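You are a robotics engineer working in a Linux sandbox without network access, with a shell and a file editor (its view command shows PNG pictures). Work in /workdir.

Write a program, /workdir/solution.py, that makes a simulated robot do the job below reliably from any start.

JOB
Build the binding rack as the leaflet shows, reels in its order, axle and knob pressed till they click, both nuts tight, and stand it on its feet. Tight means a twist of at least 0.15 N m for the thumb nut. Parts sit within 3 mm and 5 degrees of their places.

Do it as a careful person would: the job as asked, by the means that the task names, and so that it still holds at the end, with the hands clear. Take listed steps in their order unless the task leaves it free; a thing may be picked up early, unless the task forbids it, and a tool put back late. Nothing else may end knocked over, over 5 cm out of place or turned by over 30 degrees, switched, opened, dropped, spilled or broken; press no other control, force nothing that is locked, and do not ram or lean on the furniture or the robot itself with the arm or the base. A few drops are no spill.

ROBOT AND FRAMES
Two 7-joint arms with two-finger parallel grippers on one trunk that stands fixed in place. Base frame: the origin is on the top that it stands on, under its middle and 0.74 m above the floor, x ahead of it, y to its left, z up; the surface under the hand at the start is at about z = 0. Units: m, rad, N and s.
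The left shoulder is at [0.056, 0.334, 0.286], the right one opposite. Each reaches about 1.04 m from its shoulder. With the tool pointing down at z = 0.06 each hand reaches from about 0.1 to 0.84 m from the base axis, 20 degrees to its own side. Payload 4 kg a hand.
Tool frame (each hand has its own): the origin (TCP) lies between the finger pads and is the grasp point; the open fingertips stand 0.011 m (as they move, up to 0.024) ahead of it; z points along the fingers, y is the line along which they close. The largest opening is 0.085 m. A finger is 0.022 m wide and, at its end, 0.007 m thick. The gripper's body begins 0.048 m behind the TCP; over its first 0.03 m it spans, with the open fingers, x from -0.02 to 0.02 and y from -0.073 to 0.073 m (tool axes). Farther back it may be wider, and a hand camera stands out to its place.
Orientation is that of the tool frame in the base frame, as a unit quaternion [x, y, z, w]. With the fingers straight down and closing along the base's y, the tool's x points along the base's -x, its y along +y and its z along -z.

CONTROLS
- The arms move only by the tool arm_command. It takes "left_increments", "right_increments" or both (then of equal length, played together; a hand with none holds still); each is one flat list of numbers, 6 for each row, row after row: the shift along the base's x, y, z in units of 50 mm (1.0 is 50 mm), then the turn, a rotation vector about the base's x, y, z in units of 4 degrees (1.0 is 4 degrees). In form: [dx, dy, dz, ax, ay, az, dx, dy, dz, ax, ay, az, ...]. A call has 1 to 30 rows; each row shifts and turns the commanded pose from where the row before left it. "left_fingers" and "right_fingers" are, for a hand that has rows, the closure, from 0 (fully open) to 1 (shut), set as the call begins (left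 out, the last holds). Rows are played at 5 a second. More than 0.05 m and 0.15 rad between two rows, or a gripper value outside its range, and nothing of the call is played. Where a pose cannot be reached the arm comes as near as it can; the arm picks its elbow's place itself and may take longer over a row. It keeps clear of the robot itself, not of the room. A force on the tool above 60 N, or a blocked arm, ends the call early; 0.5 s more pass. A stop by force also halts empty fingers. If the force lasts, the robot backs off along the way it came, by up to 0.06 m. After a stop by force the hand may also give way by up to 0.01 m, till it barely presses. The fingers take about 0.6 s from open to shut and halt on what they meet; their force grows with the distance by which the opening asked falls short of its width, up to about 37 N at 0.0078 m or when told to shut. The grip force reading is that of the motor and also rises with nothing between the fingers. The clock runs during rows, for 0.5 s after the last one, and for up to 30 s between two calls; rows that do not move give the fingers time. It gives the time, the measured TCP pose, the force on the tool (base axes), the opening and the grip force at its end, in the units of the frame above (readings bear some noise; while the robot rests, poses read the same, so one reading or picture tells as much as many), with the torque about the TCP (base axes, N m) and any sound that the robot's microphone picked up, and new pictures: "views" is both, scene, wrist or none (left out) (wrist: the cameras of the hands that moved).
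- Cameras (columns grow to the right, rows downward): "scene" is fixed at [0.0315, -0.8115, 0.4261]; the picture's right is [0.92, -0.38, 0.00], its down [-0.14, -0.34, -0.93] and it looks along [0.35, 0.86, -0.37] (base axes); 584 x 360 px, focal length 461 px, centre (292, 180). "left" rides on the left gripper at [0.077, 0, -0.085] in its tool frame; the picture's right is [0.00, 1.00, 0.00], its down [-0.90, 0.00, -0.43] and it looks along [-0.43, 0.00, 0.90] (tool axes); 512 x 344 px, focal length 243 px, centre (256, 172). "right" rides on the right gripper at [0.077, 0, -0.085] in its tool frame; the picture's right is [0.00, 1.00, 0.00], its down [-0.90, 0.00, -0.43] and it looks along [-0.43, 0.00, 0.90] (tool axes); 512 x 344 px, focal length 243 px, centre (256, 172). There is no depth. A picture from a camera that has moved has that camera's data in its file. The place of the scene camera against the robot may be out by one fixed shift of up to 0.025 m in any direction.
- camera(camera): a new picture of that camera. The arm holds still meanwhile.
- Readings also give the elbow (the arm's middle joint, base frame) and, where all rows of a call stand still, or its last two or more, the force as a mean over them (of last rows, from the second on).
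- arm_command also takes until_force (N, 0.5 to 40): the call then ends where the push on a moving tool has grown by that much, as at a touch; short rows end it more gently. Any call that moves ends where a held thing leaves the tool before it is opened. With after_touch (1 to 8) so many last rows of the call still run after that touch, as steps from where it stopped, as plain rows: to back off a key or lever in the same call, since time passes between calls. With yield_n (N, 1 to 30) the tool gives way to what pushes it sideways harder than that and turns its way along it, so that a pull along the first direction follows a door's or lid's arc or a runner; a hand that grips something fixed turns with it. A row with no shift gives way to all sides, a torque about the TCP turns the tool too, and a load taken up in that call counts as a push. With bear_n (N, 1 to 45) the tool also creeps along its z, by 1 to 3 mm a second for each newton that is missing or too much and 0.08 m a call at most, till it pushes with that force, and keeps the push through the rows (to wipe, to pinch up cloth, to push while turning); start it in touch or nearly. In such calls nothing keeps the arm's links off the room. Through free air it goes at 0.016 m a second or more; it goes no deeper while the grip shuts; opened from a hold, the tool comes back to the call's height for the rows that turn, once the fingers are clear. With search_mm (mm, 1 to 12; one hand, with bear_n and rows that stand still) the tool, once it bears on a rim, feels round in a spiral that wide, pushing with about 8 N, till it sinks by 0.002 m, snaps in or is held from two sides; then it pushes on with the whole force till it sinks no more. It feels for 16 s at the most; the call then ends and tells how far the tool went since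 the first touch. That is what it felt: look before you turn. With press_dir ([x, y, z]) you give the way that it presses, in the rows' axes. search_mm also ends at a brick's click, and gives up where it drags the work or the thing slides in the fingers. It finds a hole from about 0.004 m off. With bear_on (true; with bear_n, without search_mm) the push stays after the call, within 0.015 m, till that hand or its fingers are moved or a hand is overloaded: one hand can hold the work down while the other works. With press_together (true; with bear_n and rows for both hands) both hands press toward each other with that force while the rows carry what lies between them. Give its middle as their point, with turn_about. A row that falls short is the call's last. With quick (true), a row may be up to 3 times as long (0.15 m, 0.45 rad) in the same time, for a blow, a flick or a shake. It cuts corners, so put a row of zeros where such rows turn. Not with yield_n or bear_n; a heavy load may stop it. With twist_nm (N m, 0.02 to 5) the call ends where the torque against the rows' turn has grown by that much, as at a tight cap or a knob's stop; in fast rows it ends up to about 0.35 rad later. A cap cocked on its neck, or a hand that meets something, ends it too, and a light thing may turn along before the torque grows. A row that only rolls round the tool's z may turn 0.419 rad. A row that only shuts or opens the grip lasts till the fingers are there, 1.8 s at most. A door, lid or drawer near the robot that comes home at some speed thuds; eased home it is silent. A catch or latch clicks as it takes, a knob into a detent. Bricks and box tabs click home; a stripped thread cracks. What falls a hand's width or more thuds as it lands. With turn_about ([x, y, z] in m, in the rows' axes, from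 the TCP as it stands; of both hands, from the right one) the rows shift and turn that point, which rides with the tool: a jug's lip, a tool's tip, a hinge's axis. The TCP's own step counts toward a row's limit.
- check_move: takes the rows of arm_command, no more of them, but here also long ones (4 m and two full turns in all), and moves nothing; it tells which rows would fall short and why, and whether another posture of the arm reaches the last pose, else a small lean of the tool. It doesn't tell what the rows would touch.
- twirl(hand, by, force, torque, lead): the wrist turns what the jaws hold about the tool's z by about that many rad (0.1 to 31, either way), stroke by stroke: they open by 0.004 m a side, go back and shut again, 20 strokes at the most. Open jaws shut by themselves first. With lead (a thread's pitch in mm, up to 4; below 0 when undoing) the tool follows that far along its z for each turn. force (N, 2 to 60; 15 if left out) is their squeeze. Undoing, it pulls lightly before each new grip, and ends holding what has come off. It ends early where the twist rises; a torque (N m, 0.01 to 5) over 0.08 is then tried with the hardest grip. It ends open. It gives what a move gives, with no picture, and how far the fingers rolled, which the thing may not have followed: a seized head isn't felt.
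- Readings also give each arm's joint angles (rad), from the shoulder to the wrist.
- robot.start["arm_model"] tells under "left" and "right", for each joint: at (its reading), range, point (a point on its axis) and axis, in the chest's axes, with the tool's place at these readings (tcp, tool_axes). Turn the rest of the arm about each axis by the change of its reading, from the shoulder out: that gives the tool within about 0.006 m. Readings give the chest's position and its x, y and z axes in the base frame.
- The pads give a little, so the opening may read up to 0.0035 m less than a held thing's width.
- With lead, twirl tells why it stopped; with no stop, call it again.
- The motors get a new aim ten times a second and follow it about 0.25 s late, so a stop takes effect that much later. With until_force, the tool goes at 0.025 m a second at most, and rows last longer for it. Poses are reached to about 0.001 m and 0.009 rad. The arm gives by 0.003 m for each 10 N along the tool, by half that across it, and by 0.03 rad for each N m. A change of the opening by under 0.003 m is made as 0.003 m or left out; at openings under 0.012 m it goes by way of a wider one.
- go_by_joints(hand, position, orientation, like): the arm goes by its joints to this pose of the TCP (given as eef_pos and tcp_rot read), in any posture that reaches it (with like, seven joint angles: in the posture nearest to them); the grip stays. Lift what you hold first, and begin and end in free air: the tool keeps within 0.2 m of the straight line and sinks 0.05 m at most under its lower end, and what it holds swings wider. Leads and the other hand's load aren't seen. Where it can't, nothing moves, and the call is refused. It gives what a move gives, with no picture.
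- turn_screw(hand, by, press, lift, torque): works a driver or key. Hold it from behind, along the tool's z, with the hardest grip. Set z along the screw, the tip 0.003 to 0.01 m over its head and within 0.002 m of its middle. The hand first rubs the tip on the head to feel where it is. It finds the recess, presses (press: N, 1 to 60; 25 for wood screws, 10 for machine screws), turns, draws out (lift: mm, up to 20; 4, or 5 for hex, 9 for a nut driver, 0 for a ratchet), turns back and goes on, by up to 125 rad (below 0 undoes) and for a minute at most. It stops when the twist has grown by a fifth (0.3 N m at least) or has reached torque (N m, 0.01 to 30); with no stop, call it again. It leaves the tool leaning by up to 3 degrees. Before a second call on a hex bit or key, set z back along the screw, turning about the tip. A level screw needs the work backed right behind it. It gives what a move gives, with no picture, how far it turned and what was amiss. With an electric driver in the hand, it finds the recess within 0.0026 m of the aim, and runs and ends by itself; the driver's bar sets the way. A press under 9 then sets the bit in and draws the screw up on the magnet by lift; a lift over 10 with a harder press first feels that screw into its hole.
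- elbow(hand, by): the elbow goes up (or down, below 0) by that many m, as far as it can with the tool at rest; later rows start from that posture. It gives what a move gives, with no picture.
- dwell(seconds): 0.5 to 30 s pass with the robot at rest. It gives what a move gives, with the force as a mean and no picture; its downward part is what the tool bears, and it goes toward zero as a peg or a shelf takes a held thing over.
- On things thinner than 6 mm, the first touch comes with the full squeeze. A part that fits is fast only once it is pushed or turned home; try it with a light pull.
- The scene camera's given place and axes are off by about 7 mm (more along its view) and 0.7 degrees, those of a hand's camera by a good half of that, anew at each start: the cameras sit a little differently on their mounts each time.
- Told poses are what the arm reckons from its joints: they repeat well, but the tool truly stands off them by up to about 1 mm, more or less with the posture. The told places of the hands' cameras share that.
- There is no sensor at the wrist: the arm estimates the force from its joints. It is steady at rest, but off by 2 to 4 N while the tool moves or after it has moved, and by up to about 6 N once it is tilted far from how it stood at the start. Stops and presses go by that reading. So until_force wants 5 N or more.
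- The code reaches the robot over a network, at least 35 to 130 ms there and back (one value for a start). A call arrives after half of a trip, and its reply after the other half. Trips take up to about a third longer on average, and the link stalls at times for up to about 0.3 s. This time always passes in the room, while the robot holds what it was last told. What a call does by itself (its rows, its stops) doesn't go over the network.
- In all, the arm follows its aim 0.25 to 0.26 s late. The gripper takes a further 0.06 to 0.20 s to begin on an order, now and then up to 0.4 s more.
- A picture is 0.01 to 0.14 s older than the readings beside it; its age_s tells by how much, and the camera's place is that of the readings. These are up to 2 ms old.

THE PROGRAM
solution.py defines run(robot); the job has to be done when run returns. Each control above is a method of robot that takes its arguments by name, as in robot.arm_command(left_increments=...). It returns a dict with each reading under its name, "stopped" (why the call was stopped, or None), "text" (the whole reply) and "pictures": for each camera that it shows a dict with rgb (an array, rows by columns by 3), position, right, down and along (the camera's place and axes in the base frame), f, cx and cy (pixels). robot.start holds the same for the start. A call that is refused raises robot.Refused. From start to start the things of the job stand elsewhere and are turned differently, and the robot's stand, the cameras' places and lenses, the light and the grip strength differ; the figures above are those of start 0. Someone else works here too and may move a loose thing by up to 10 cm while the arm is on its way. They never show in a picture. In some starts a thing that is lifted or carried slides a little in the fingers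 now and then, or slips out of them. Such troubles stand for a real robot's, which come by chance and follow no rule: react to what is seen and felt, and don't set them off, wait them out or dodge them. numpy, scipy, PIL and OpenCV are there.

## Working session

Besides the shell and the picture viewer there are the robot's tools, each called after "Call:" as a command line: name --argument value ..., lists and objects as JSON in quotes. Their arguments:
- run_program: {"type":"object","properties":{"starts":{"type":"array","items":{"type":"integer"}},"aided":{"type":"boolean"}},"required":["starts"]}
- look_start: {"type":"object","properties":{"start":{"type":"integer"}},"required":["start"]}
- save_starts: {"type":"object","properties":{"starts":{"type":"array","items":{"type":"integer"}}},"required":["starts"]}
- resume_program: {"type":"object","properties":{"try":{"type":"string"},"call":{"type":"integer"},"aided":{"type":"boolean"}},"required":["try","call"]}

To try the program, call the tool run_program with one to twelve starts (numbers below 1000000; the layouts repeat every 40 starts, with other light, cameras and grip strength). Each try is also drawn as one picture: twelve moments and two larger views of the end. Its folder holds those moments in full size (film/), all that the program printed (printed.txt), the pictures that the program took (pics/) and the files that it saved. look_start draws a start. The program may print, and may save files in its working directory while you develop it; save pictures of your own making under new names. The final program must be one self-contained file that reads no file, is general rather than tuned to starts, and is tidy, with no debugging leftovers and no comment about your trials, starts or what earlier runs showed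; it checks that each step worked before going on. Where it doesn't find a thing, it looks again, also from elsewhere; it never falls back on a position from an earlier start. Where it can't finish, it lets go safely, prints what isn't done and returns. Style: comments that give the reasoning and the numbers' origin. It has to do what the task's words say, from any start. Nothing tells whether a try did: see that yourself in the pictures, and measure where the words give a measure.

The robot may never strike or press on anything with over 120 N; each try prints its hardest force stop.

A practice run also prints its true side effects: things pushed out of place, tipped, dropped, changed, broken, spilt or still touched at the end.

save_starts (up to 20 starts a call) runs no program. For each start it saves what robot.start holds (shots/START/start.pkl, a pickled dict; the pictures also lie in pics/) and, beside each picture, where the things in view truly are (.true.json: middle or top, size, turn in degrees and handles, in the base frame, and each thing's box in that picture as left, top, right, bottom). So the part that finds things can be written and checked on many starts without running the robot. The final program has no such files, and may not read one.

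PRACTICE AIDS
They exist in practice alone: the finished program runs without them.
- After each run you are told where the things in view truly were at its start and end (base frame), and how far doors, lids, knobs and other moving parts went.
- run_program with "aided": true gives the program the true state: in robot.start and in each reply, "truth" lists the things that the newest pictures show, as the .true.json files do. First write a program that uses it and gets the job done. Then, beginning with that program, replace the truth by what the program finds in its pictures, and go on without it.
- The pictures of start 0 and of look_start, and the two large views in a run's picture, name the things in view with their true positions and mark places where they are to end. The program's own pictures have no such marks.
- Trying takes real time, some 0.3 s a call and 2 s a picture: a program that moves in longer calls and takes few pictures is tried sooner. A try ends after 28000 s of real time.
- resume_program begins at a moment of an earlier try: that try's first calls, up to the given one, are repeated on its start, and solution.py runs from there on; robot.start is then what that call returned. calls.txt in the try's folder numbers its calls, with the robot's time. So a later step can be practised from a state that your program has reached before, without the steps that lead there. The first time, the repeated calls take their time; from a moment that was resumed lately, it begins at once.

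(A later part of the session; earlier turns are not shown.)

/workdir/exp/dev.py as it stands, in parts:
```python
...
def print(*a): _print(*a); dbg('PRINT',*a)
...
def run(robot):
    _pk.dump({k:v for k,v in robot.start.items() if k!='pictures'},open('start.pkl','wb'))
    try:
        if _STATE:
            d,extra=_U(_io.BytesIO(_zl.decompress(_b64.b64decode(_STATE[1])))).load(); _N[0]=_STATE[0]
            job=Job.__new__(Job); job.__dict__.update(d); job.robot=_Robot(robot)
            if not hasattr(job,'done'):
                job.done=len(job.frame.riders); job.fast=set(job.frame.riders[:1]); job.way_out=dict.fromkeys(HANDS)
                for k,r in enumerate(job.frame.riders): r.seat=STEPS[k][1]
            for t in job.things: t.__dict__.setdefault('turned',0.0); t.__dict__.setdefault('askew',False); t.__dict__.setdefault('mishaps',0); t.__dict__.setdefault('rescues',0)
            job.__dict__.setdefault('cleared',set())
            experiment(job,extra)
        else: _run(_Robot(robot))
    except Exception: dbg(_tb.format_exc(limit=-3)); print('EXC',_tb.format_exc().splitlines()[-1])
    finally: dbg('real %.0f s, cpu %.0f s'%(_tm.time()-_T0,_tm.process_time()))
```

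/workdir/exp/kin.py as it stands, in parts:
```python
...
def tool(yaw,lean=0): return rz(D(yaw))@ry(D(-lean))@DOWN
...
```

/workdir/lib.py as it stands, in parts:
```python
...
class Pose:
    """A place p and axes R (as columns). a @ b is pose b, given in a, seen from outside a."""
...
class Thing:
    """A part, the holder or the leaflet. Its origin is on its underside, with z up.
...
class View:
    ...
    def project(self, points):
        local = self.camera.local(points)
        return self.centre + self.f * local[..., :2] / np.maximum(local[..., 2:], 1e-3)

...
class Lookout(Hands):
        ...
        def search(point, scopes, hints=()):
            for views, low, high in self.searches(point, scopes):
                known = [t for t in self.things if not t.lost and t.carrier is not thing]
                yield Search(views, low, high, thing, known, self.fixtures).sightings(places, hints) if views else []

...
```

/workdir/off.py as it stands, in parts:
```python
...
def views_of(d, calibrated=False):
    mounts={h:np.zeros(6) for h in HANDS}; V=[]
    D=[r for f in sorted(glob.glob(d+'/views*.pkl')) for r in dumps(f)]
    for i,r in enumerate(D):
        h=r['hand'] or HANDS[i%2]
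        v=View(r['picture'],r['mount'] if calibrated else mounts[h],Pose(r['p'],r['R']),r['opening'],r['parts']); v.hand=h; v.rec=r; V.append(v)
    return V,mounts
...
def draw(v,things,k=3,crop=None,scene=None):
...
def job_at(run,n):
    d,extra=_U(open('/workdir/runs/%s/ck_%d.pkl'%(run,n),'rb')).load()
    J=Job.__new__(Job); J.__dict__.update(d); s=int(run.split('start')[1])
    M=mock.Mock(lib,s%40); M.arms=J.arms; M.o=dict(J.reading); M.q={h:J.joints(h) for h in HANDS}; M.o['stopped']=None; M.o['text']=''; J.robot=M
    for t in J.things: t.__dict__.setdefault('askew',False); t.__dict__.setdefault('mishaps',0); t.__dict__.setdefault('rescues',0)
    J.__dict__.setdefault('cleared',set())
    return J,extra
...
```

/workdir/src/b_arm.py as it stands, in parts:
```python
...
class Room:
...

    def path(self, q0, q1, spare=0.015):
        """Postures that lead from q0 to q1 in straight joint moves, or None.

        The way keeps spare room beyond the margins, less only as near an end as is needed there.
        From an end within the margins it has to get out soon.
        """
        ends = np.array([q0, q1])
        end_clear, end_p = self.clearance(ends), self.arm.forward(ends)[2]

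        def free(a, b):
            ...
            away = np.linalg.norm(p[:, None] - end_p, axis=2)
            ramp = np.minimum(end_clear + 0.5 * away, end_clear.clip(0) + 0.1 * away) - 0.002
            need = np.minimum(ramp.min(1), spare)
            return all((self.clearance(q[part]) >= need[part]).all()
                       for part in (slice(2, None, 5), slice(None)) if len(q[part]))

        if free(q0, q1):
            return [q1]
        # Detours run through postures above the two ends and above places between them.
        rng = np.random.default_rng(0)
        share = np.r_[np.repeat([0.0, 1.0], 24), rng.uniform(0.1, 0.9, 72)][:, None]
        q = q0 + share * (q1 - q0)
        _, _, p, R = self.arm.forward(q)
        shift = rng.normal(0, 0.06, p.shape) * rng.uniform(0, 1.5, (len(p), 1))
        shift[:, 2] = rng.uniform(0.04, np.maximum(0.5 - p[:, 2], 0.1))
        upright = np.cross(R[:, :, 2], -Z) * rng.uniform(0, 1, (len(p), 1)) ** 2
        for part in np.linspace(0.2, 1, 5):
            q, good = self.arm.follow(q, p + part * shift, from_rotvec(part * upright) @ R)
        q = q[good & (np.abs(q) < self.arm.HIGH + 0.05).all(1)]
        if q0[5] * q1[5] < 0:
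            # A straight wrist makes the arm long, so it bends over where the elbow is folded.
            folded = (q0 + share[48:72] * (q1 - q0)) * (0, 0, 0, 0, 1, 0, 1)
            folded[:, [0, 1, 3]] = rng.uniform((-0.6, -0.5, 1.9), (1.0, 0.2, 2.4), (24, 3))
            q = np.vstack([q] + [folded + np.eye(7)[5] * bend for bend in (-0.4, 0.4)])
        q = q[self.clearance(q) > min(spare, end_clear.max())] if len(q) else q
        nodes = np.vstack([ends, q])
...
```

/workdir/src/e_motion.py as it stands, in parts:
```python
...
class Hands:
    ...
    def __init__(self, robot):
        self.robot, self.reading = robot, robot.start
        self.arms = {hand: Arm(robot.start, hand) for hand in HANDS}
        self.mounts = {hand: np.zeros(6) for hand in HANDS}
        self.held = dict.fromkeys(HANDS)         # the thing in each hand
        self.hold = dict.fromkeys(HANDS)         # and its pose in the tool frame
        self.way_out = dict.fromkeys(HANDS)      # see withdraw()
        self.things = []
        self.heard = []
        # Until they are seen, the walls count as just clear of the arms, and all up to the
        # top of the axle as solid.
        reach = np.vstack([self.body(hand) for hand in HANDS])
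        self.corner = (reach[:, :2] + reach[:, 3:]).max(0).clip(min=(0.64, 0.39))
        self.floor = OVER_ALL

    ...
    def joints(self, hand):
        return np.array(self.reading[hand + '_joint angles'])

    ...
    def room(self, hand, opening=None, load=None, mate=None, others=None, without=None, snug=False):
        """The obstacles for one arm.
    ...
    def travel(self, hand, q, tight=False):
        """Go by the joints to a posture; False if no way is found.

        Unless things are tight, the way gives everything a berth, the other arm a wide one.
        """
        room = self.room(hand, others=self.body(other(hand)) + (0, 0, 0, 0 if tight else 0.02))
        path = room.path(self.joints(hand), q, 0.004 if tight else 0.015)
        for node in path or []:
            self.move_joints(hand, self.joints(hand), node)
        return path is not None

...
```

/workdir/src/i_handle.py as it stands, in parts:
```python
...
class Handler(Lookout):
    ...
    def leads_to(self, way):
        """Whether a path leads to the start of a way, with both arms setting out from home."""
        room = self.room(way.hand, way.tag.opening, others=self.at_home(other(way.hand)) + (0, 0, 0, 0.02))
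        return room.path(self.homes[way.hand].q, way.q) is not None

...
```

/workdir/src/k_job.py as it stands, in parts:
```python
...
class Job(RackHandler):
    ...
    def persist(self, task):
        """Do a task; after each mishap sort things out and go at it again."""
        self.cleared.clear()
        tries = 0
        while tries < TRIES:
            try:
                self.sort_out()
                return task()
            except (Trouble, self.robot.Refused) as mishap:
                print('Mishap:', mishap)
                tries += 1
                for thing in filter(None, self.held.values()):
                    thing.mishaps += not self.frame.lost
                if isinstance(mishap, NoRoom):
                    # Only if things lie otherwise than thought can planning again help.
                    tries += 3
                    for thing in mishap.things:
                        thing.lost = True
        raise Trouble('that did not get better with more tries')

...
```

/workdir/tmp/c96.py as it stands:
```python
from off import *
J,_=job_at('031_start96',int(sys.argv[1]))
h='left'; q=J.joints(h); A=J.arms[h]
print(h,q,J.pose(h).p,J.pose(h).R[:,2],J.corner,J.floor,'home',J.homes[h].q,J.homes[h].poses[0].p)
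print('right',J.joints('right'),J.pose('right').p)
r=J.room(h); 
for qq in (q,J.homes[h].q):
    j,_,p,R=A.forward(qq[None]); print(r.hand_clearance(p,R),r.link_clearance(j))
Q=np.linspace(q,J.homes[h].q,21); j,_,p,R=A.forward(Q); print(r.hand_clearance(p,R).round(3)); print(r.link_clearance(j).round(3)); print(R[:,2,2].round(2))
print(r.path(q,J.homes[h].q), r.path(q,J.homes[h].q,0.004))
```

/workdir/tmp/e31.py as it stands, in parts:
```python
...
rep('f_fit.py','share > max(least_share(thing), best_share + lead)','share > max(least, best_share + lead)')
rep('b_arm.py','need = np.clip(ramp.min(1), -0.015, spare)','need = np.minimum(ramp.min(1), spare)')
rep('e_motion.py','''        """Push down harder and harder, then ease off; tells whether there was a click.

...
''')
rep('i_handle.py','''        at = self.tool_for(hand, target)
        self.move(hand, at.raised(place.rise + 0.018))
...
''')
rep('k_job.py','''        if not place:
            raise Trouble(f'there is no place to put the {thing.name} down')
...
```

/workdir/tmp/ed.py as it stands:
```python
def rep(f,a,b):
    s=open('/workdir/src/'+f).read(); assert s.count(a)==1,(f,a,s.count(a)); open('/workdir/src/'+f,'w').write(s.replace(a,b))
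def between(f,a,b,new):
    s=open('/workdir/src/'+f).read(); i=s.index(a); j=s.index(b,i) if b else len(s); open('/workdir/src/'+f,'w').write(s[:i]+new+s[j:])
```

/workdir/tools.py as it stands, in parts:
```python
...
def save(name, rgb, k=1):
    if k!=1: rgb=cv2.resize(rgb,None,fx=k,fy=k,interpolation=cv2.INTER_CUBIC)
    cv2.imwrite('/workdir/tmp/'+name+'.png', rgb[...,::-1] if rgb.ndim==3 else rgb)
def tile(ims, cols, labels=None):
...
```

```bash
cd /workdir/tmp && cat > e32.py <<'E'
from ed import *
rep('b_arm.py','''    def path(self, q0, q1, spare=0.015):
''','''    def path(self, q0, q1, seed, spare=0.015):
''')
rep('b_arm.py','''        # Detours run through postures above the two ends and above places between them.
        rng = np.random.default_rng(0)
''','''        # Detours run through postures above the two ends, some of them straight above, and above places between.
        rng = np.random.default_rng(seed)
''')
rep('b_arm.py','''        for part in np.linspace(0.2, 1, 5):
''','''        shift[:48:8], upright[:48:8] = np.outer([0.03, 0.07, 0.15] * 2, Z), 0
        for part in np.linspace(0.2, 1, 5):
''')
rep('e_motion.py','path = room.path(self.joints(hand), q, 0.004 if tight else 0.015)','path = room.path(self.joints(hand), q, self.mishaps, 0.004 if tight else 0.015)')
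rep('e_motion.py','''        self.heard = []
''','''        self.heard = []
        self.mishaps = 0                         # so far; each one makes the planner try other detours
''')
rep('i_handle.py','room.path(self.homes[way.hand].q, way.q)','room.path(self.homes[way.hand].q, way.q, self.mishaps)')
rep('k_job.py','''                tries += 1
''','''                tries += 1
                self.mishaps += 1
''')
E
python e32.py; cd ..; ./build.sh exp/dev.py; sed -i "s/J.__dict__.setdefault('cleared',set())/J.__dict__.setdefault('cleared',set()); J.__dict__.setdefault('mishaps',0)/" off.py;  sed -i "s/job.__dict__.setdefault('cleared',set())/job.__dict__.setdefault('cleared',set()); job.__dict__.setdefault('mishaps',0)/" exp/dev.py; sed -i 's/r.path(q,J.homes\[h\].q), r.path(q,J.homes\[h\].q,0.004)/r.path(q,J.homes[h].q,0)/' tmp/c96.py; ./py tmp/c96.py 58 | tail -1
for s in 97 100 101; do echo "=== $s"; L=$(grep -n "does not come to rest" runs/031_start$s/dev.txt | head -1 | cut -d: -f1); B=$(head -$L runs/031_start$s/dev.txt | grep -n "== bring" | tail -1 | cut -d: -f1); sed -n "$B,$((L+22))p" runs/031_start$s/dev.txt | grep -v ckpt | sed -E 's/ r[0-9]+ arm_c//; s/\["stopped in row ([0-9]+).*/STOP \1/; s/( [0-9]+\/[01]\.[0-9]+){12} moved/ moved/' | cut -c1-170 | awk '/feel_in SHORT/{c=0} {c++} c<6||!/ 6  \[/'; done
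```

```text
None
=== 97
== bring left cheek frame [ 0.3896 -0.109   0.188 ] [-0. -0.  1.]
  461 t772 r1028 go_by l   [0.2341 0.0073 0.248 ] F [ 0.   0.5 -0.7] w 0.0359 dq 0.05 
  462 t775 r1031 go_by l   [ 0.2735 -0.1401  0.2821] F [-0.3  3.1 -0.3] w 0.0359 dq 0.06 
    measure_hold v[464] cheek None 73/0.95 73/0.95 73/0.95 moved [-0.1  0.1  0.4] turn [-0.2 -0.4  0.2] est-true [ 0.4  0.9 -0.4] tilt 0 dyaw 0.2
    measure v464 frame True 281/0.87 281/0.87 281/0.87 moved [ 0.8  1.  -0. ] turn [ 0.  -0.   0.7] est-true [0.4 0.6 0.5] tilt 0 dyaw 0.5
  465 t777 l 5  [ 0.3219 -0.1597  0.2612] F [-2.   0.3 -0.8] w 0.0359  
  466 t779 l 5 {'until_force': 7.0} [ 0.3222 -0.1596  0.2493] F [0.3 1.8 0. ] w 0.0359  
  467 t780 l 3  [ 0.3209 -0.1592  0.2491] F [0.5 1.5 0.5] w 0.0359  
  469 t782 l 2  [ 0.3219 -0.1593  0.2495] F [-0.2  1.7 -0.3] w 0.0359  
  471 t785 l 10 {'until_force': 7.0} [ 0.3227 -0.1602  0.2173] F [-1.2  1.6  5.7] w 0.0359  
PRINT Mishap: the cheek does not come to rest in its place
  473 t788 l 4 {'until_force': 7.0} [ 0.3227 -0.1604  0.2621] F [-0.2  2.3 -4.5] w 0.0359  
  474 t790 l 5  [ 0.2738 -0.1401  0.2821] F [ 1.8 -1.3 -3. ] w 0.0359  
== bring left cheek frame [ 0.3901 -0.1079  0.188 ] [-0. -0.  1.]
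  475 t791 r1060 go_by l   [ 0.2752 -0.14    0.2812] F [ 1.2 -0.4 -2.2] w 0.0359 dq 0.02 
    measure_hold v[477] cheek None 73/0.95 73/0.95 73/0.95 moved [-0.2  0.1  0.1] turn [-0.1 -0.   0.1] est-true [0.8 0.2 0.2] tilt 0 dyaw 0.7
    measure v477 frame True 283/0.88 282/0.88 282/0.88 moved [ 0.   0.2 -0. ] turn [ 0. -0.  0.] est-true [0.5 0.8 0.5] tilt 0 dyaw 0.6
  478 t793 l 5  [ 0.3219 -0.1598  0.2619] F [-1.1  0.1 -0.1] w 0.0359  
  479 t795 l 5 {'until_force': 7.0} [ 0.3223 -0.159   0.2486] F [0.4 0.  0.7] w 0.0359  
  480 t796 l 3  [ 0.3212 -0.159   0.2489] F [0.1 1.1 0. ] w 0.0359  
  482 t800 l 10 {'until_force': 7.0} [ 0.3217 -0.1598  0.2171] F [-0.5  1.4  1.3] w 0.0359  STOP 10
    lower -> cheek off seat [-0.1 -0.4  0.5] cpu 0
  483 t800 l 1 {'left_fingers': 0.41} [ 0.3217 -0.1597  0.217 ] F [-0.4  1.5  0.7] w 0.05  
  485 t804 l 5  [ 0.276  -0.1401  0.2824] F [ 2.9 -1.6  0.4] w 0.05  
  486 t808 r1090 go_by l   [0.4096 0.1625 0.3763] F [ 1.2 -1.9  0.6] w 0.05 dq 0.05 
  487 t811 r1092 go_by l   [0.3093 0.33   0.4507] F [ 0.5  0.  -0.9] w 0.05 dq 0.05 
  488 t812 r 1 {'right_fingers': 0.53} [ 0.237  -0.5067  0.45  ] F [ 0.6 -0.4 -0.5] w 0.0405  
  489 t814 r1094 go_by r   [ 0.3557 -0.3465  0.4078] F [ 0.1 -2.4  0. ] w 0.0405 dq 0.01 
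=== 100
== bring left nut frame [0.4572 0.0001 0.202 ] [0. 0. 1.]
  476 t775 r1074 go_by l   [0.4573 0.0004 0.2805] F [ 2.  -0.2 -1.2] w 0.0244 dq 0.02 
    measure_hold v[478] nut None 15/1.00 15/1.00 15/1.00 moved [-0.4  0.5  0.3] turn [0.2 0.1 0. ] 
    measure v478 frame True 242/0.72 242/0.73 242/0.74 moved [ 0.8 -0.5 -0. ] turn [ 0.  -0.   0.5] est-true [-0.1  0.6  0.5] tilt 0 dyaw -0.3
  479 t777 l 4  [ 0.4582 -0.0006  0.2604] F [ 0.5 -0.5  2.1] w 0.0244  
  480 t779 l 5 {'until_force': 7.0} [ 0.4582 -0.0008  0.2469] F [ 0.4 -0.2  1.3] w 0.0244  
  481 t780 l 3  [0.4585 0.0004 0.2469] F [ 0.2 -1.1  0.6] w 0.024  
  483 t782 l 2  [ 0.4587 -0.0005  0.2479] F [ 0.8 -0.9 -0.1] w 0.024  
  485 t784 l 8 {'until_force': 7.0} [ 0.4585 -0.0006  0.2387] F [ 1.1 -0.4  1.3] w 0.024  STOP 5
== feel_in SHORT nut [ 0.4582 -0.0003  0.2115] True
  486 t786 l 6  [0.4584 0.0013 0.2382] F [ 0.7 -0.5  4.3] w 0.024  
  487 t788 l 6  [ 0.4589 -0.0023  0.2384] F [0.9 0.7 3.4] w 0.024  
  488 t789 l 6  [0.4573 0.0006 0.2385] F [1.6 0.3 4.5] w 0.024  
  489 t791 l 6  [ 0.4602 -0.0015  0.2384] F [-0.7  0.6  4.5] w 0.024  
    feel_in -> False [ 0.4575 -0.0034  0.2109] cpu 1
PRINT Mishap: the nut does not come to rest in its place
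  510 t828 l 4  [ 0.4585 -0.003   0.2581] F [ 1.  -1.3 -1. ] w 0.024  
  511 t829 l 4  [0.4565 0.0003 0.2808] F [ 2.3 -1.7 -0.4] w 0.024  
== bring left nut frame [0.4582 0.0002 0.202 ] [0. 0. 1.]
  512 t830 r1726 go_by l   [0.4586 0.0005 0.2805] F [ 0.5 -1.5 -2.2] w 0.024 dq 0.02 
    OFF v514 rail sleeve [0.408, 0.088, 0.058] tilt 0 nearest sleeve [-9. -2. -1.]  
    OFF v514 rail sleeve [0.407, 0.087, 0.145] tilt 0 nearest sleeve [-8. -1. -1.]  
    measure_hold v[514] nut None 15/1.00 15/1.00 15/1.00 moved [ 0.4 -0.6 -0.6] turn [-0.3 -0.1 -0. ] 
    measure v514 frame True 243/0.60 239/0.71 239/0.71 moved [ 1.7  2.9 -0. ] turn [ 0.  -0.  -5.7] est-true [ 0.6 -0.5  0.5] tilt 0 dyaw -0.1
  515 t832 r1730 go_by l   [ 0.458  -0.0028  0.2811] F [ 1.  -0.1 -1.4] w 0.024 dq 0.05 
    measure_hold v[517] nut None 15/1.00 15/1.00 15/1.00 moved [ 0.1  0.  -0.2] turn [-0. -0.  0.] 
    measure v517 frame True 238/0.75 240/0.74 240/0.74 moved [ 0.1 -0.2 -0. ] turn [ 0.  -0.   0.1] est-true [ 0.7 -0.7  0.5] tilt 0 dyaw 0.1
  518 t834 l 3  [ 0.4574 -0.0038  0.2606] F [ 1.2 -0.6  0.1] w 0.024  
  519 t836 l 5 {'until_force': 7.0} [ 0.4575 -0.0031  0.2479] F [ 0.5 -1.   0.7] w 0.024  
  520 t837 l 3  [ 0.4577 -0.0027  0.2484] F [ 1.6 -0.7 -0.3] w 0.024  
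  522 t840 l 8 {'until_force': 7.0} [ 0.4582 -0.003   0.2382] F [ 1.4 -1.4  1.5] w 0.024  STOP 5
    lower -> nut off seat [0.6 0.1 8.3] cpu 1
  523 t840 l 1 {'left_fingers': 0.53} [ 0.4582 -0.003   0.2381] F [ 1.7 -1.5  1.2] w 0.04  
  524 t842 l 4  [ 0.4579 -0.0026  0.2606] F [-0.5 -0.3 -2.9] w 0.04  
  525 t843 l 4  [ 0.4583 -0.0028  0.2809] F [ 1.1 -0.6 -1.1] w 0.04  
=== 101
== bring right purple reel frame [0.3627 0.1299 0.147 ] [-0.  0.  1.]
  271 t444 r501 go_by r   [0.4261 0.0829 0.2806] F [-1.  -1.  -0.5] w 0.0544 dq 0.01 
    measure_hold v[273] purple reel None 33/1.00 33/1.00 33/1.00 moved [-0.2 -0.1  0.2] turn [0.1 0.  0. ] est-true [-0.4  0.8 -0.1] tilt 0
    measure v273 frame True 150/0.86 150/0.86 150/0.86 moved [ 0.7 -0.8 -0. ] turn [ 0.  -0.  -0.6] est-true [-0.5 -0.4  0.5] tilt 0 dyaw -0.5
  274 t447 r 6  [0.3673 0.1257 0.2613] F [-0.2 -0.4 -0.8] w 0.054  
  275 t449 r 5 {'until_force': 7.0} [0.3681 0.1247 0.2475] F [-1.3  0.4  0.3] w 0.054  
  276 t450 r 3  [0.3676 0.126  0.2474] F [-1.2 -0.8 -0.1] w 0.054  
  278 t453 r 19 {'until_force': 7.0} [0.3671 0.1257 0.2113] F [-2.6  0.1  0.1] w 0.054  STOP 10
== feel_in SHORT purple reel [0.3624 0.1291 0.1836] False
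  279 t455 r 6  [0.3668 0.1258 0.2095] F [-2.   0.7  1.2] w 0.054  
    feel_in -> True [0.3621 0.1292 0.1818] cpu 0
  280 t457 r 11 {'until_force': 7.0} [0.3666 0.1256 0.1831] F [-1.4 -0.8 -0.7] w 0.054  STOP 8
== feel_in SHORT purple reel [0.3619 0.129  0.1554] False
  281 t459 r 6  [0.3666 0.1258 0.182 ] F [-1.8 -0.2  3. ] w 0.054  
  282 t461 r 6  [0.3659 0.1257 0.1813] F [-1.4 -0.8  1.1] w 0.054  
  283 t463 r 6  [0.3671 0.1254 0.1814] F [-2.5 -1.1  1.5] w 0.054  
  284 t464 r 6  [0.3668 0.126  0.1819] F [-3.  -1.2  2.4] w 0.054  
    feel_in -> False [0.3619 0.1275 0.1537] cpu 0
PRINT Mishap: the purple reel does not come to rest in its place
  305 t502 r 9  [0.3668 0.1242 0.2613] F [-2.1 -0.3 -1.6] w 0.054  
== bring right purple reel frame [0.3631 0.1288 0.147 ] [-0. -0.  1.]
  307 t504 r879 go_by r   [0.4259 0.0813 0.2807] F [-2.7 -0.3 -0.9] w 0.054 dq 0.04 
    measure_hold v[309] purple reel None 33/0.79 33/1.00 33/1.00 moved [ 0.6 -0.5 -1.2] turn [0.5 0.6 0. ] est-true [-1.1  0.4 -0.2] tilt 3
    measure v309 frame True 150/0.88 150/0.88 150/0.88 moved [ 1.9 -1.9 -0. ] turn [-0.   0.  -1.5] est-true [ 0.4 -0.3  0.5] tilt 0 dyaw 0.0
  311 t509 r 5 {'until_force': 7.0} [0.3684 0.1229 0.249 ] F [-1.8  0.1  1. ] w 0.054  
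  312 t510 r 3  [0.3682 0.1243 0.2489] F [-2.1 -0.1  0.3] w 0.054  
  314 t515 r 19 {'until_force': 7.0} [0.3672 0.1239 0.1759] F [-3.3  0.6  1.6] w 0.054  STOP 18
    lower -> purple reel off seat [-1.   0.2 -0.1] cpu 0
  315 t516 r 1 {'right_fingers': 0.2} [0.3682 0.1238 0.1758] F [-3.1  0.8  0.7] w 0.0692  
  316 t519 r 10  [0.3679 0.1233 0.2613] F [-1.6  0.1 -2. ] w 0.0692  
  318 t522 r 1 {'right_fingers': 0.56} [0.4264 0.081  0.2801] F [-2.9  0.8  1. ] w 0.0372  
  319 t525 r915 go_by r   [ 0.462  -0.2298  0.1564] F [ 0.7  1.  -1. ] w 0.0372 dq 0.01 
== take spacer [ 0.4616 -0.2295 -0.    ] right lean 0 side -45 cost 0.21
    measure v321 spacer True 25/1.00 25/1.00 25/1.00 moved [0.3 0.  0. ] turn [-0.  0.  0.] est-true [-0.   0.5 -0. ] tilt 0
  322 t528 r 7  [ 0.461  -0.2292  0.0708] F [0.3 0.1 1. ] w 0.0372  
```

```bash
cd /workdir && for k in axle spacer reel sleeve cheek nut knob; do echo -n "$k: "; grep -h "lower -> .*$k off seat" runs/031_*/dev.txt runs/025_*/dev.txt | sed -E 's/.*\[(.*)\].*/\1/' | awk '{print int($3+100.5)-100}' | sort -n | uniq -c | awk '{printf "%s:%s ",$2,$1}'; echo; done; echo; grep -h -E "feel_in (SHORT|->)" runs/031_*/dev.txt | sed -E 's/\[ *[-0-9.]+ +[-0-9.]+ +([-0-9.]+) *\]/\1/; s/cpu.*//; s/== feel_in SHORT//; s/feel_in//' | paste - - | sort | awk '{$1=$1}1' | paste -sd'|'; for s in 98 103; do echo "=== $s"; L=$(grep -n "does not come to rest" runs/031_start$s/dev.txt | head -1 | cut -d: -f1); B=$(head -$L runs/031_start$s/dev.txt | grep -n "== bring" | tail -1 | cut -d: -f1); sed -n "$((B-5)),$((L+18))p" runs/031_start$s/dev.txt | grep -v ckpt | sed -E 's/ r[0-9]+ arm_c//; s/\["stopped in row ([0-9]+).*/STOP \1/; s/( [0-9]+\/[01]\.[0-9]+){12} moved/ moved/' | cut -c1-170 | awk '/feel_in SHORT/{c=0} {c++} c<5||!/ 6  \[/'; done
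```

```text
axle: 1:19 2:4 3:1 
spacer: -4:2 -3:1 -1:14 0:74 1:20 2:3 3:1 
reel: -4:1 -1:1 0:74 1:15 
sleeve: -2:3 -1:2 0:50 1:29 
cheek: -2:1 0:12 1:4 2:4 
nut: 5:2 6:19 7:20 8:1 
knob: -2:1 -1:2 0:32 1:8 2:9 3:11 5:1 

axle 0.014 True -> True 0.0121|axle 0.0143 True -> True 0.0126|cheek 0.1948 False -> True 0.1922|cheek 0.1956 False -> True 0.1932|cheek 0.1962 False -> True 0.1936|cheek 0.1966 False -> True 0.1939|cheek 0.1968 False -> True 0.1937|cheek 0.2143 True -> True 0.2116|knob 0.2125 True -> True 0.2101|knob 0.2133 True -> True 0.2099|knob 0.2133 True -> True 0.2103|knob 0.2133 True -> True 0.2111|knob 0.2135 True -> True 0.2114|knob 0.2136 True -> True 0.2111|knob 0.2145 True -> True 0.2114|nut 0.2115 True -> False 0.2109|nut 0.2147 True -> True 0.2121|purple reel 0.1554 False -> False 0.1537|purple reel 0.1836 False -> True 0.1818|sleeve 0.1961 False -> True 0.1938|sleeve 0.1962 False -> True 0.1933|sleeve 0.1965 False -> True 0.1942|sleeve 0.1966 False -> True 0.1944|sleeve 0.1966 False -> True 0.1945|sleeve 0.1966 False -> True 0.1945|sleeve 0.1966 False -> True 0.1946|sleeve 0.1967 False -> True 0.1938|sleeve 0.1967 False -> True 0.1944|sleeve 0.1967 False -> True 0.1945|sleeve 0.1968 False -> True 0.1938|sleeve 0.1968 False -> True 0.1943|sleeve 0.1968 False -> True 0.1943|sleeve 0.1969 False -> True 0.1943|sleeve 0.197 False -> True 0.1945|sleeve 0.197 False -> True 0.1948|sleeve 0.197 False -> True 0.1948|sleeve 0.197 False -> True 0.1948|sleeve 0.1971 False -> True 0.1943|sleeve 0.1971 False -> True 0.1945|sleeve 0.1972 False -> True 0.195|sleeve 0.1972 False -> True 0.195|sleeve 0.1974 False -> True 0.1948|sleeve 0.2145 True -> True 0.2115|sleeve 0.2145 True -> True 0.212|sleeve 0.2147 True -> True 0.2124|sleeve 0.2149 True -> True 0.2129|sleeve 0.215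 True -> True 0.2119|sleeve 0.215 True -> True 0.2122|sleeve 0.215 True -> True 0.2125|sleeve 0.2151 True -> True 0.2123|sleeve 0.2151 True -> True 0.2124|sleeve 0.2152 True -> True 0.2122|sleeve 0.2152 True -> True 0.2131|sleeve 0.2155 True -> True 0.213|spacer 0.2066 False -> True 0.2042|spacer 0.2076 False -> False 0.2057|spacer 0.2111 True -> True 0.2086|spacer 0.2118 True -> True 0.2096|spacer 0.213 True -> True 0.21|spacer 0.2131 True -> True 0.2102|spacer 0.2131 True -> True 0.2103|spacer 0.2131 True -> True 0.2105|spacer 0.2131 True -> True 0.2108|spacer 0.2133 True -> True 0.2112|spacer 0.2137 True -> True 0.2109|spacer 0.2145 True -> True 0.212|spacer 0.2147 True -> True 0.2125|spacer 0.2149 True -> True 0.2124|spacer 0.2151 True -> True 0.2127|spacer 0.216 True -> False 0.2151|spacer 0.2165 True -> True 0.2149
=== 98
  220 t382 l 3  [ 0.2432 -0.1672  0.0283] F [ 2.  -0.9  0.7] w 0.0369  
  222 t384 l 1 {'left_fingers': 1.0} [ 0.2432 -0.1672  0.0283] F [ 2.3 -0.3  0.5] w 0.0224  
  223 t386 l 6  [ 0.2429 -0.1663  0.0722] F [ 2.5 -0.6  0.8] w 0.0224  
  224 t388 l 7  [ 0.2732 -0.1665  0.1579] F [ 2.8 -1.8  0. ] w 0.0224  
== bring left spacer frame [0.216  0.0768 0.097 ] [ 0. -0.  1.]
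  225 t390 r404 go_by l   [0.332  0.0453 0.2867] F [ 4.1 -1.9  0. ] w 0.0224 dq 0.00 
  226 t392 r406 go_by l   [0.2909 0.1117 0.2813] F [ 1.3 -1.3 -1.6] w 0.0224 dq 0.01 
    OFF v228 spacer ring [0.278, 0.106, 0.258] tilt 0 nearest spacer [ 5.  2. -0.] held 
    measure_hold v[228] spacer None 17/0.71 15/0.67 16/0.69 moved [-0.4 -0.2  1. ] turn [-0.2  0.4  0. ] est-true [4.6 2.  0.9] tilt 0
    measure v228 frame True 139/0.83 139/0.83 139/0.83 moved [ 0.4  0.2 -0. ] turn [ 0.  -0.  -0.3] est-true [ 1.6 -0.5  0.5] tilt 0 dyaw -0.1
  230 t396 l 5 {'until_force': 7.0} [0.2256 0.0811 0.2471] F [ 2.6 -0.2 -0.4] w 0.0224  
  231 t397 l 3  [0.2249 0.0804 0.2473] F [ 2.4  1.4 -1.3] w 0.0224  
  233 t399 l 29 {'until_force': 7.0} [0.225  0.0803 0.2433] F [ 2.7 -1.7  1. ] w 0.0224  STOP 3
== feel_in SHORT spacer [0.2165 0.0769 0.216 ] True
  234 t401 l 6  [0.223  0.0803 0.2431] F [ 2.9 -0.8  5.5] w 0.0224  
  235 t403 l 6  [0.2266 0.0808 0.2423] F [ 0.  -1.5  3.6] w 0.0224  
  236 t405 l 6  [0.2238 0.0786 0.2429] F [ 1.2 -0.4  5.1] w 0.0224  
    feel_in -> False [0.2198 0.0772 0.2151] cpu 0
PRINT Mishap: the spacer does not come to rest in its place
  258 t444 l 4  [0.2287 0.0812 0.2593] F [ 2.3 -0.8 -1.9] w 0.0224  
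== bring left spacer frame [0.2165 0.0771 0.097 ] [ 0. -0.  1.]
  260 t446 r509 go_by l   [0.2915 0.1112 0.2803] F [ 1.6 -0.9 -0.9] w 0.0224 dq 0.01 
    OFF v262 spacer ring [0.279, 0.106, 0.257] tilt 2 nearest spacer [4. 2. 1.] held 
    measure_hold v[262] spacer None 16/0.75 17/0.76 17/0.76 moved [-0.1 -0.1  0.2] turn [ 0.  -0.1  0. ] est-true [4.  1.7 1.3] tilt 2
    measure v262 frame True 139/0.84 139/0.83 139/0.84 moved [ 0.1  0.1 -0. ] turn [0. 0. 0.] est-true [ 2.7 -0.4  0.5] tilt 0 dyaw -0.1
  264 t451 l 5 {'until_force': 7.0} [0.2257 0.0805 0.2477] F [ 1.4 -0.8 -1. ] w 0.0224  
  265 t452 l 3  [0.2256 0.0803 0.2468] F [ 1.  -0.9 -1. ] w 0.0224  
  267 t454 l 29 {'until_force': 7.0} [0.2254 0.0807 0.2421] F [ 4.1 -1.8 -0.8] w 0.0224  STOP 4
== feel_in SHORT spacer [0.2171 0.0771 0.2149] True
  268 t456 l 6  [0.2236 0.0805 0.2427] F [ 4.4 -0.9  6.4] w 0.0224  
  269 t458 l 6  [0.2268 0.0809 0.2416] F [ 3.7 -0.8  4.4] w 0.0224  
  270 t460 l 6  [0.2248 0.0794 0.2429] F [ 4.  -2.6  8. ] w 0.0224  
=== 103
  70 t132 l 3  [0.4381 0.0581 0.0278] F [ 0.9 -0.5 -0.1] w 0.0376  
  72 t134 l 1 {'left_fingers': 1.0} [0.4381 0.0579 0.028 ] F [ 1.6 -1.4 -0.7] w 0.0239  
  73 t136 l 6  [0.4385 0.0581 0.0735] F [ 2.4 -2.2 -0.4] w 0.0239  
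  74 t138 l 7  [0.4222 0.031  0.1577] F [ 2.2 -0.2 -1.5] w 0.0239  
== bring left spacer frame [0.3727 0.1187 0.017 ] [-0.  0.  1.]
  75 t141 r155 go_by l   [0.425  0.1203 0.2435] F [1.  0.4 1.4] w 0.0236 dq 0.00 
  76 t144 r159 go_by l   [0.4363 0.1708 0.2812] F [-0.6 -1.3  0.5] w 0.0236 dq 0.01 
    measure_hold v[78] spacer None 19/0.74 19/0.74 19/0.74 moved [-0.  -0.1  0.2] turn [-0.  0.  0.] est-true [-1.2 -0.7  0.2] tilt 0
    measure v78 frame True 131/0.89 131/0.89 131/0.89 moved [0.1 0.4 0. ] turn [ 0. -0. -0.] est-true [1.  0.5 0.5] tilt 0 dyaw 0.2
  80 t148 l 5 {'until_force': 7.0} [0.3799 0.1239 0.2476] F [ 1.1 -0.5  1. ] w 0.0236  
  81 t149 l 3  [0.3792 0.1249 0.2475] F [ 0.4 -1.7  2.3] w 0.0236  
  83 t151 l 30 {'until_force': 7.0} [0.3793 0.1248 0.2425] F [-0.2 -1.1  0.8] w 0.0236  STOP 4
== feel_in SHORT spacer [0.3729 0.1194 0.2147] True
  84 t153 l 6  [0.3784 0.1241 0.2403] F [ 2.7 -0.4  1.9] w 0.0224  
    feel_in -> True [0.372  0.1187 0.2125] cpu 0
  85 t154 l 30 {'until_force': 7.0} [0.3784 0.1236 0.2389] F [-0.1  0.   0.5] w 0.0224  STOP 3
== feel_in SHORT spacer [0.372  0.1182 0.2111] True
  86 t156 l 6  [0.3772 0.1232 0.2364] F [ 0.8 -1.6  1.4] w 0.0224  
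    feel_in -> True [0.3707 0.1178 0.2086] cpu 0
  87 t157 l 30 {'until_force': 7.0} [0.3777 0.1231 0.2354] F [-0.3  0.5  1.6] w 0.0224  STOP 3
== feel_in SHORT spacer [0.3713 0.1177 0.2076] False
  88 t159 l 6  [0.3766 0.1224 0.2353] F [ 1.6 -0.2  6.9] w 0.0224  
  89 t161 l 6  [0.3778 0.1235 0.2353] F [ 0.2 -3.5  8.2] w 0.0224  
  90 t163 l 6  [0.3768 0.1222 0.2352] F [1.7 0.4 6.1] w 0.0224  
    feel_in -> False [0.372  0.1179 0.2057] cpu 0
PRINT Mishap: the spacer does not come to rest in its place
  112 t201 l 5  [0.3784 0.1235 0.2603] F [-0.1  0.2 -0.1] w 0.022  
== bring left spacer frame [0.3728 0.1191 0.017 ] [-0.  0.  1.]
  114 t204 r247 go_by l   [0.4364 0.1709 0.2814] F [ 1.  -0.8  1.2] w 0.022 dq 0.00 
    measure_hold v[116] spacer None 17/0.59 17/0.59 17/0.59 moved [-0.1  0.  -1.9] turn [-0.1  0.1 -0. ] est-true [-2.1 -1.4 -2.2] tilt 14
    measure v116 frame True 130/0.91 132/0.86 132/0.86 moved [ 7.2 -1.6 -0. ] turn [0.  0.  4.7] est-true [0.2 0.8 0.5] tilt 0 dyaw -0.1
  117 t206 r250 go_by l   [0.4394 0.1769 0.2824] F [1.8 0.7 0.2] w 0.022 dq 0.02 
    measure_hold v[119] spacer None 17/0.71 17/0.71 17/0.71 moved [1.5 1.5 2.2] turn [-7.3  7.6  0. ] est-true [-0.2 -0.4 -0.1] tilt 14
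    measure v119 frame True 124/0.88 124/0.88 124/0.88 moved [ 0.3  0.1 -0. ] turn [-0.  -0.   0.4] est-true [0.5 0.9 0.5] tilt 0 dyaw 0.2
PRINT Mishap: no free way leads to the place for the spacer
== put_down left spacer
  120 t208 r254 go_by l   [0.3564 0.0581 0.2685] F [ 1.2 -1.   0.8] w 0.022 dq 0.02 
  121 t210 r257 go_by l   [ 0.2891 -0.0281  0.0697] F [ 0.  -1.2  0.1] w 0.022 dq 0.01 
== bring left spacer None [ 0.24  -0.     0.004] [0. 0. 1.]
  122 t211 r257 go_by l   [ 0.2895 -0.028   0.0703] F [ 0.  -1.3  0.1] w 0.022 dq 0.01 
```

```bash
cd /workdir && grep -E "measure_hold v\[(228|262)\]" runs/031_start98/dev.txt | cut -c1-260; sed -n '/^  2[01][0-9] /p;/measure v2[01]/p' runs/031_start98/dev.txt | tail -9 | cut -c1-170; cat > tmp/hv.py <<'E'
from off import *
# hv.py RUN,n ... : held thing's believed outline in a view
ims=[]
for a in sys.argv[1:]:
    run,n=a.split(','); V,_=views_of('runs/'+run,True); v=next(v for v in V if v.rec['n']==int(n))
    T=[Thing(k,Pose(p,R)) for k,nm,p,R,l in v.rec['things']]; t=min(T,key=lambda t:np.linalg.norm(t.middle-v.tool.p))
    im=draw(v,[t],4); c=(v.project(t.middle)*4).astype(int); ims.append(im[max(0,c[1]-220):c[1]+220,c[0]-260:c[0]+260])
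save('a',tile(ims,3,sys.argv[1:]))
E
./py tmp/hv.py 031_start98,228 031_start98,262 031_start103,78 031_start103,116; echo; grep -h measure_hold runs/031_*/dev.txt | python -c "
import sys,re,collections,numpy as np
E=collections.defaultdict(list)
for l in sys.stdin:
    m=re.search(r'\] (?:\w+ )?(\w+) None.*moved \[(.*?)\].*est-true \[(.*?)\]',l)
    if m: E[m[1]].append([np.hypot(*np.array(m[3].split(),float)[:2]),np.linalg.norm(np.array(m[2].split(),float))])
for k,e in E.items():
    e=np.array(e); print(k,len(e),'err',np.percentile(e[:,0],[50,90]).round(1),np.sort(e[:,0])[-4:].round(1),'moved',np.sort(e[:,1])[-5:].round(1))
"
```

```text
    measure_hold v[228] spacer None 17/0.71 15/0.67 16/0.69 18/0.72 18/0.72 18/0.72 20/0.35 20/0.35 18/0.33 25/0.32 25/0.40 25/0.36 18/0.67 18/0.78 18/0.78 moved [-0.4 -0.2  1. ] turn [-0.2  0.4  0. ] est-true [4.6 2.  0.9] tilt 0
    measure_hold v[262] spacer None 16/0.75 17/0.76 17/0.76 15/0.60 15/0.60 15/0.60 18/0.17 20/0.35 18/0.50 24/0.38 25/0.24 25/0.24 18/0.78 18/0.78 18/0.78 moved [-0.1 -0.1  0.2] turn [ 0.  -0.1  0. ] est-true [4.  1.7 1.3] tilt 2
  209 t367 r385 arm_c l 6  [0.2904 0.1096 0.2805] F [2.7 0.8 0.2] w 0.0708  
  210 t369 r387 arm_c l 1 {'left_fingers': 0.56} [0.2901 0.1094 0.2804] F [2.6 0.7 0.3] w 0.0369  
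  211 t371 r388 go_by l   [ 0.3277 -0.0146  0.2632] F [ 2.9  1.4 -1.3] w 0.0369 dq 0.01 
  212 t373 r389 go_by l   [ 0.2731 -0.1656  0.1578] F [ 3.2 -1.9  0. ] w 0.0369 dq 0.02 
    measure v214 spacer True 25/0.96 25/0.96 25/0.96 moved [ 1.  -1.3 -0. ] turn [-0. -0. -0.] est-true [ 1.4 -1.3  0. ] tilt 0
  215 t377 r392 arm_c l 7  [ 0.243  -0.1673  0.0731] F [ 1.1 -1.  -0.4] w 0.0369  
    measure v217 spacer True 25/1.00 25/1.00 25/1.00 moved [ 0.1  0.4 -0. ] turn [-0. -0. -0.] est-true [ 1.5 -0.9  0. ] tilt 0
  218 t379 r394 arm_c l 4  [ 0.2425 -0.1662  0.0397] F [1.  0.3 1.5] w 0.0369  
  219 t381 r395 arm_c l 5 {'until_force': 10.0} [ 0.2423 -0.1677  0.0281] F [ 1.8 -0.1  0.3] w 0.0369  

axle 12 err [0.9 1.5] [1.2 1.4 1.5 2. ] moved [0.8 0.9 0.9 0.9 1. ]
spacer 59 err [0.8 2.1] [2.5 4.3 4.5 5. ] moved [1.4 1.6 1.9 2.  3.1]
reel 42 err [0.7 1.3] [1.4 1.4 1.4 1.6] moved [0.8 0.9 1.  1.1 1.4]
sleeve 44 err [0.9 1.4] [1.5 1.5 2.3 2.6] moved [1.  1.1 1.2 1.2 1.2]
cheek 12 err [0.8 1.2] [1.  1.  1.2 1.2] moved [0.6 0.7 0.7 0.7 1.5]
nut 6 err [  1.9 173.8] [  1.9   1.9 162.4 185.2] moved [0.2 0.3 0.6 0.6 0.7]
```

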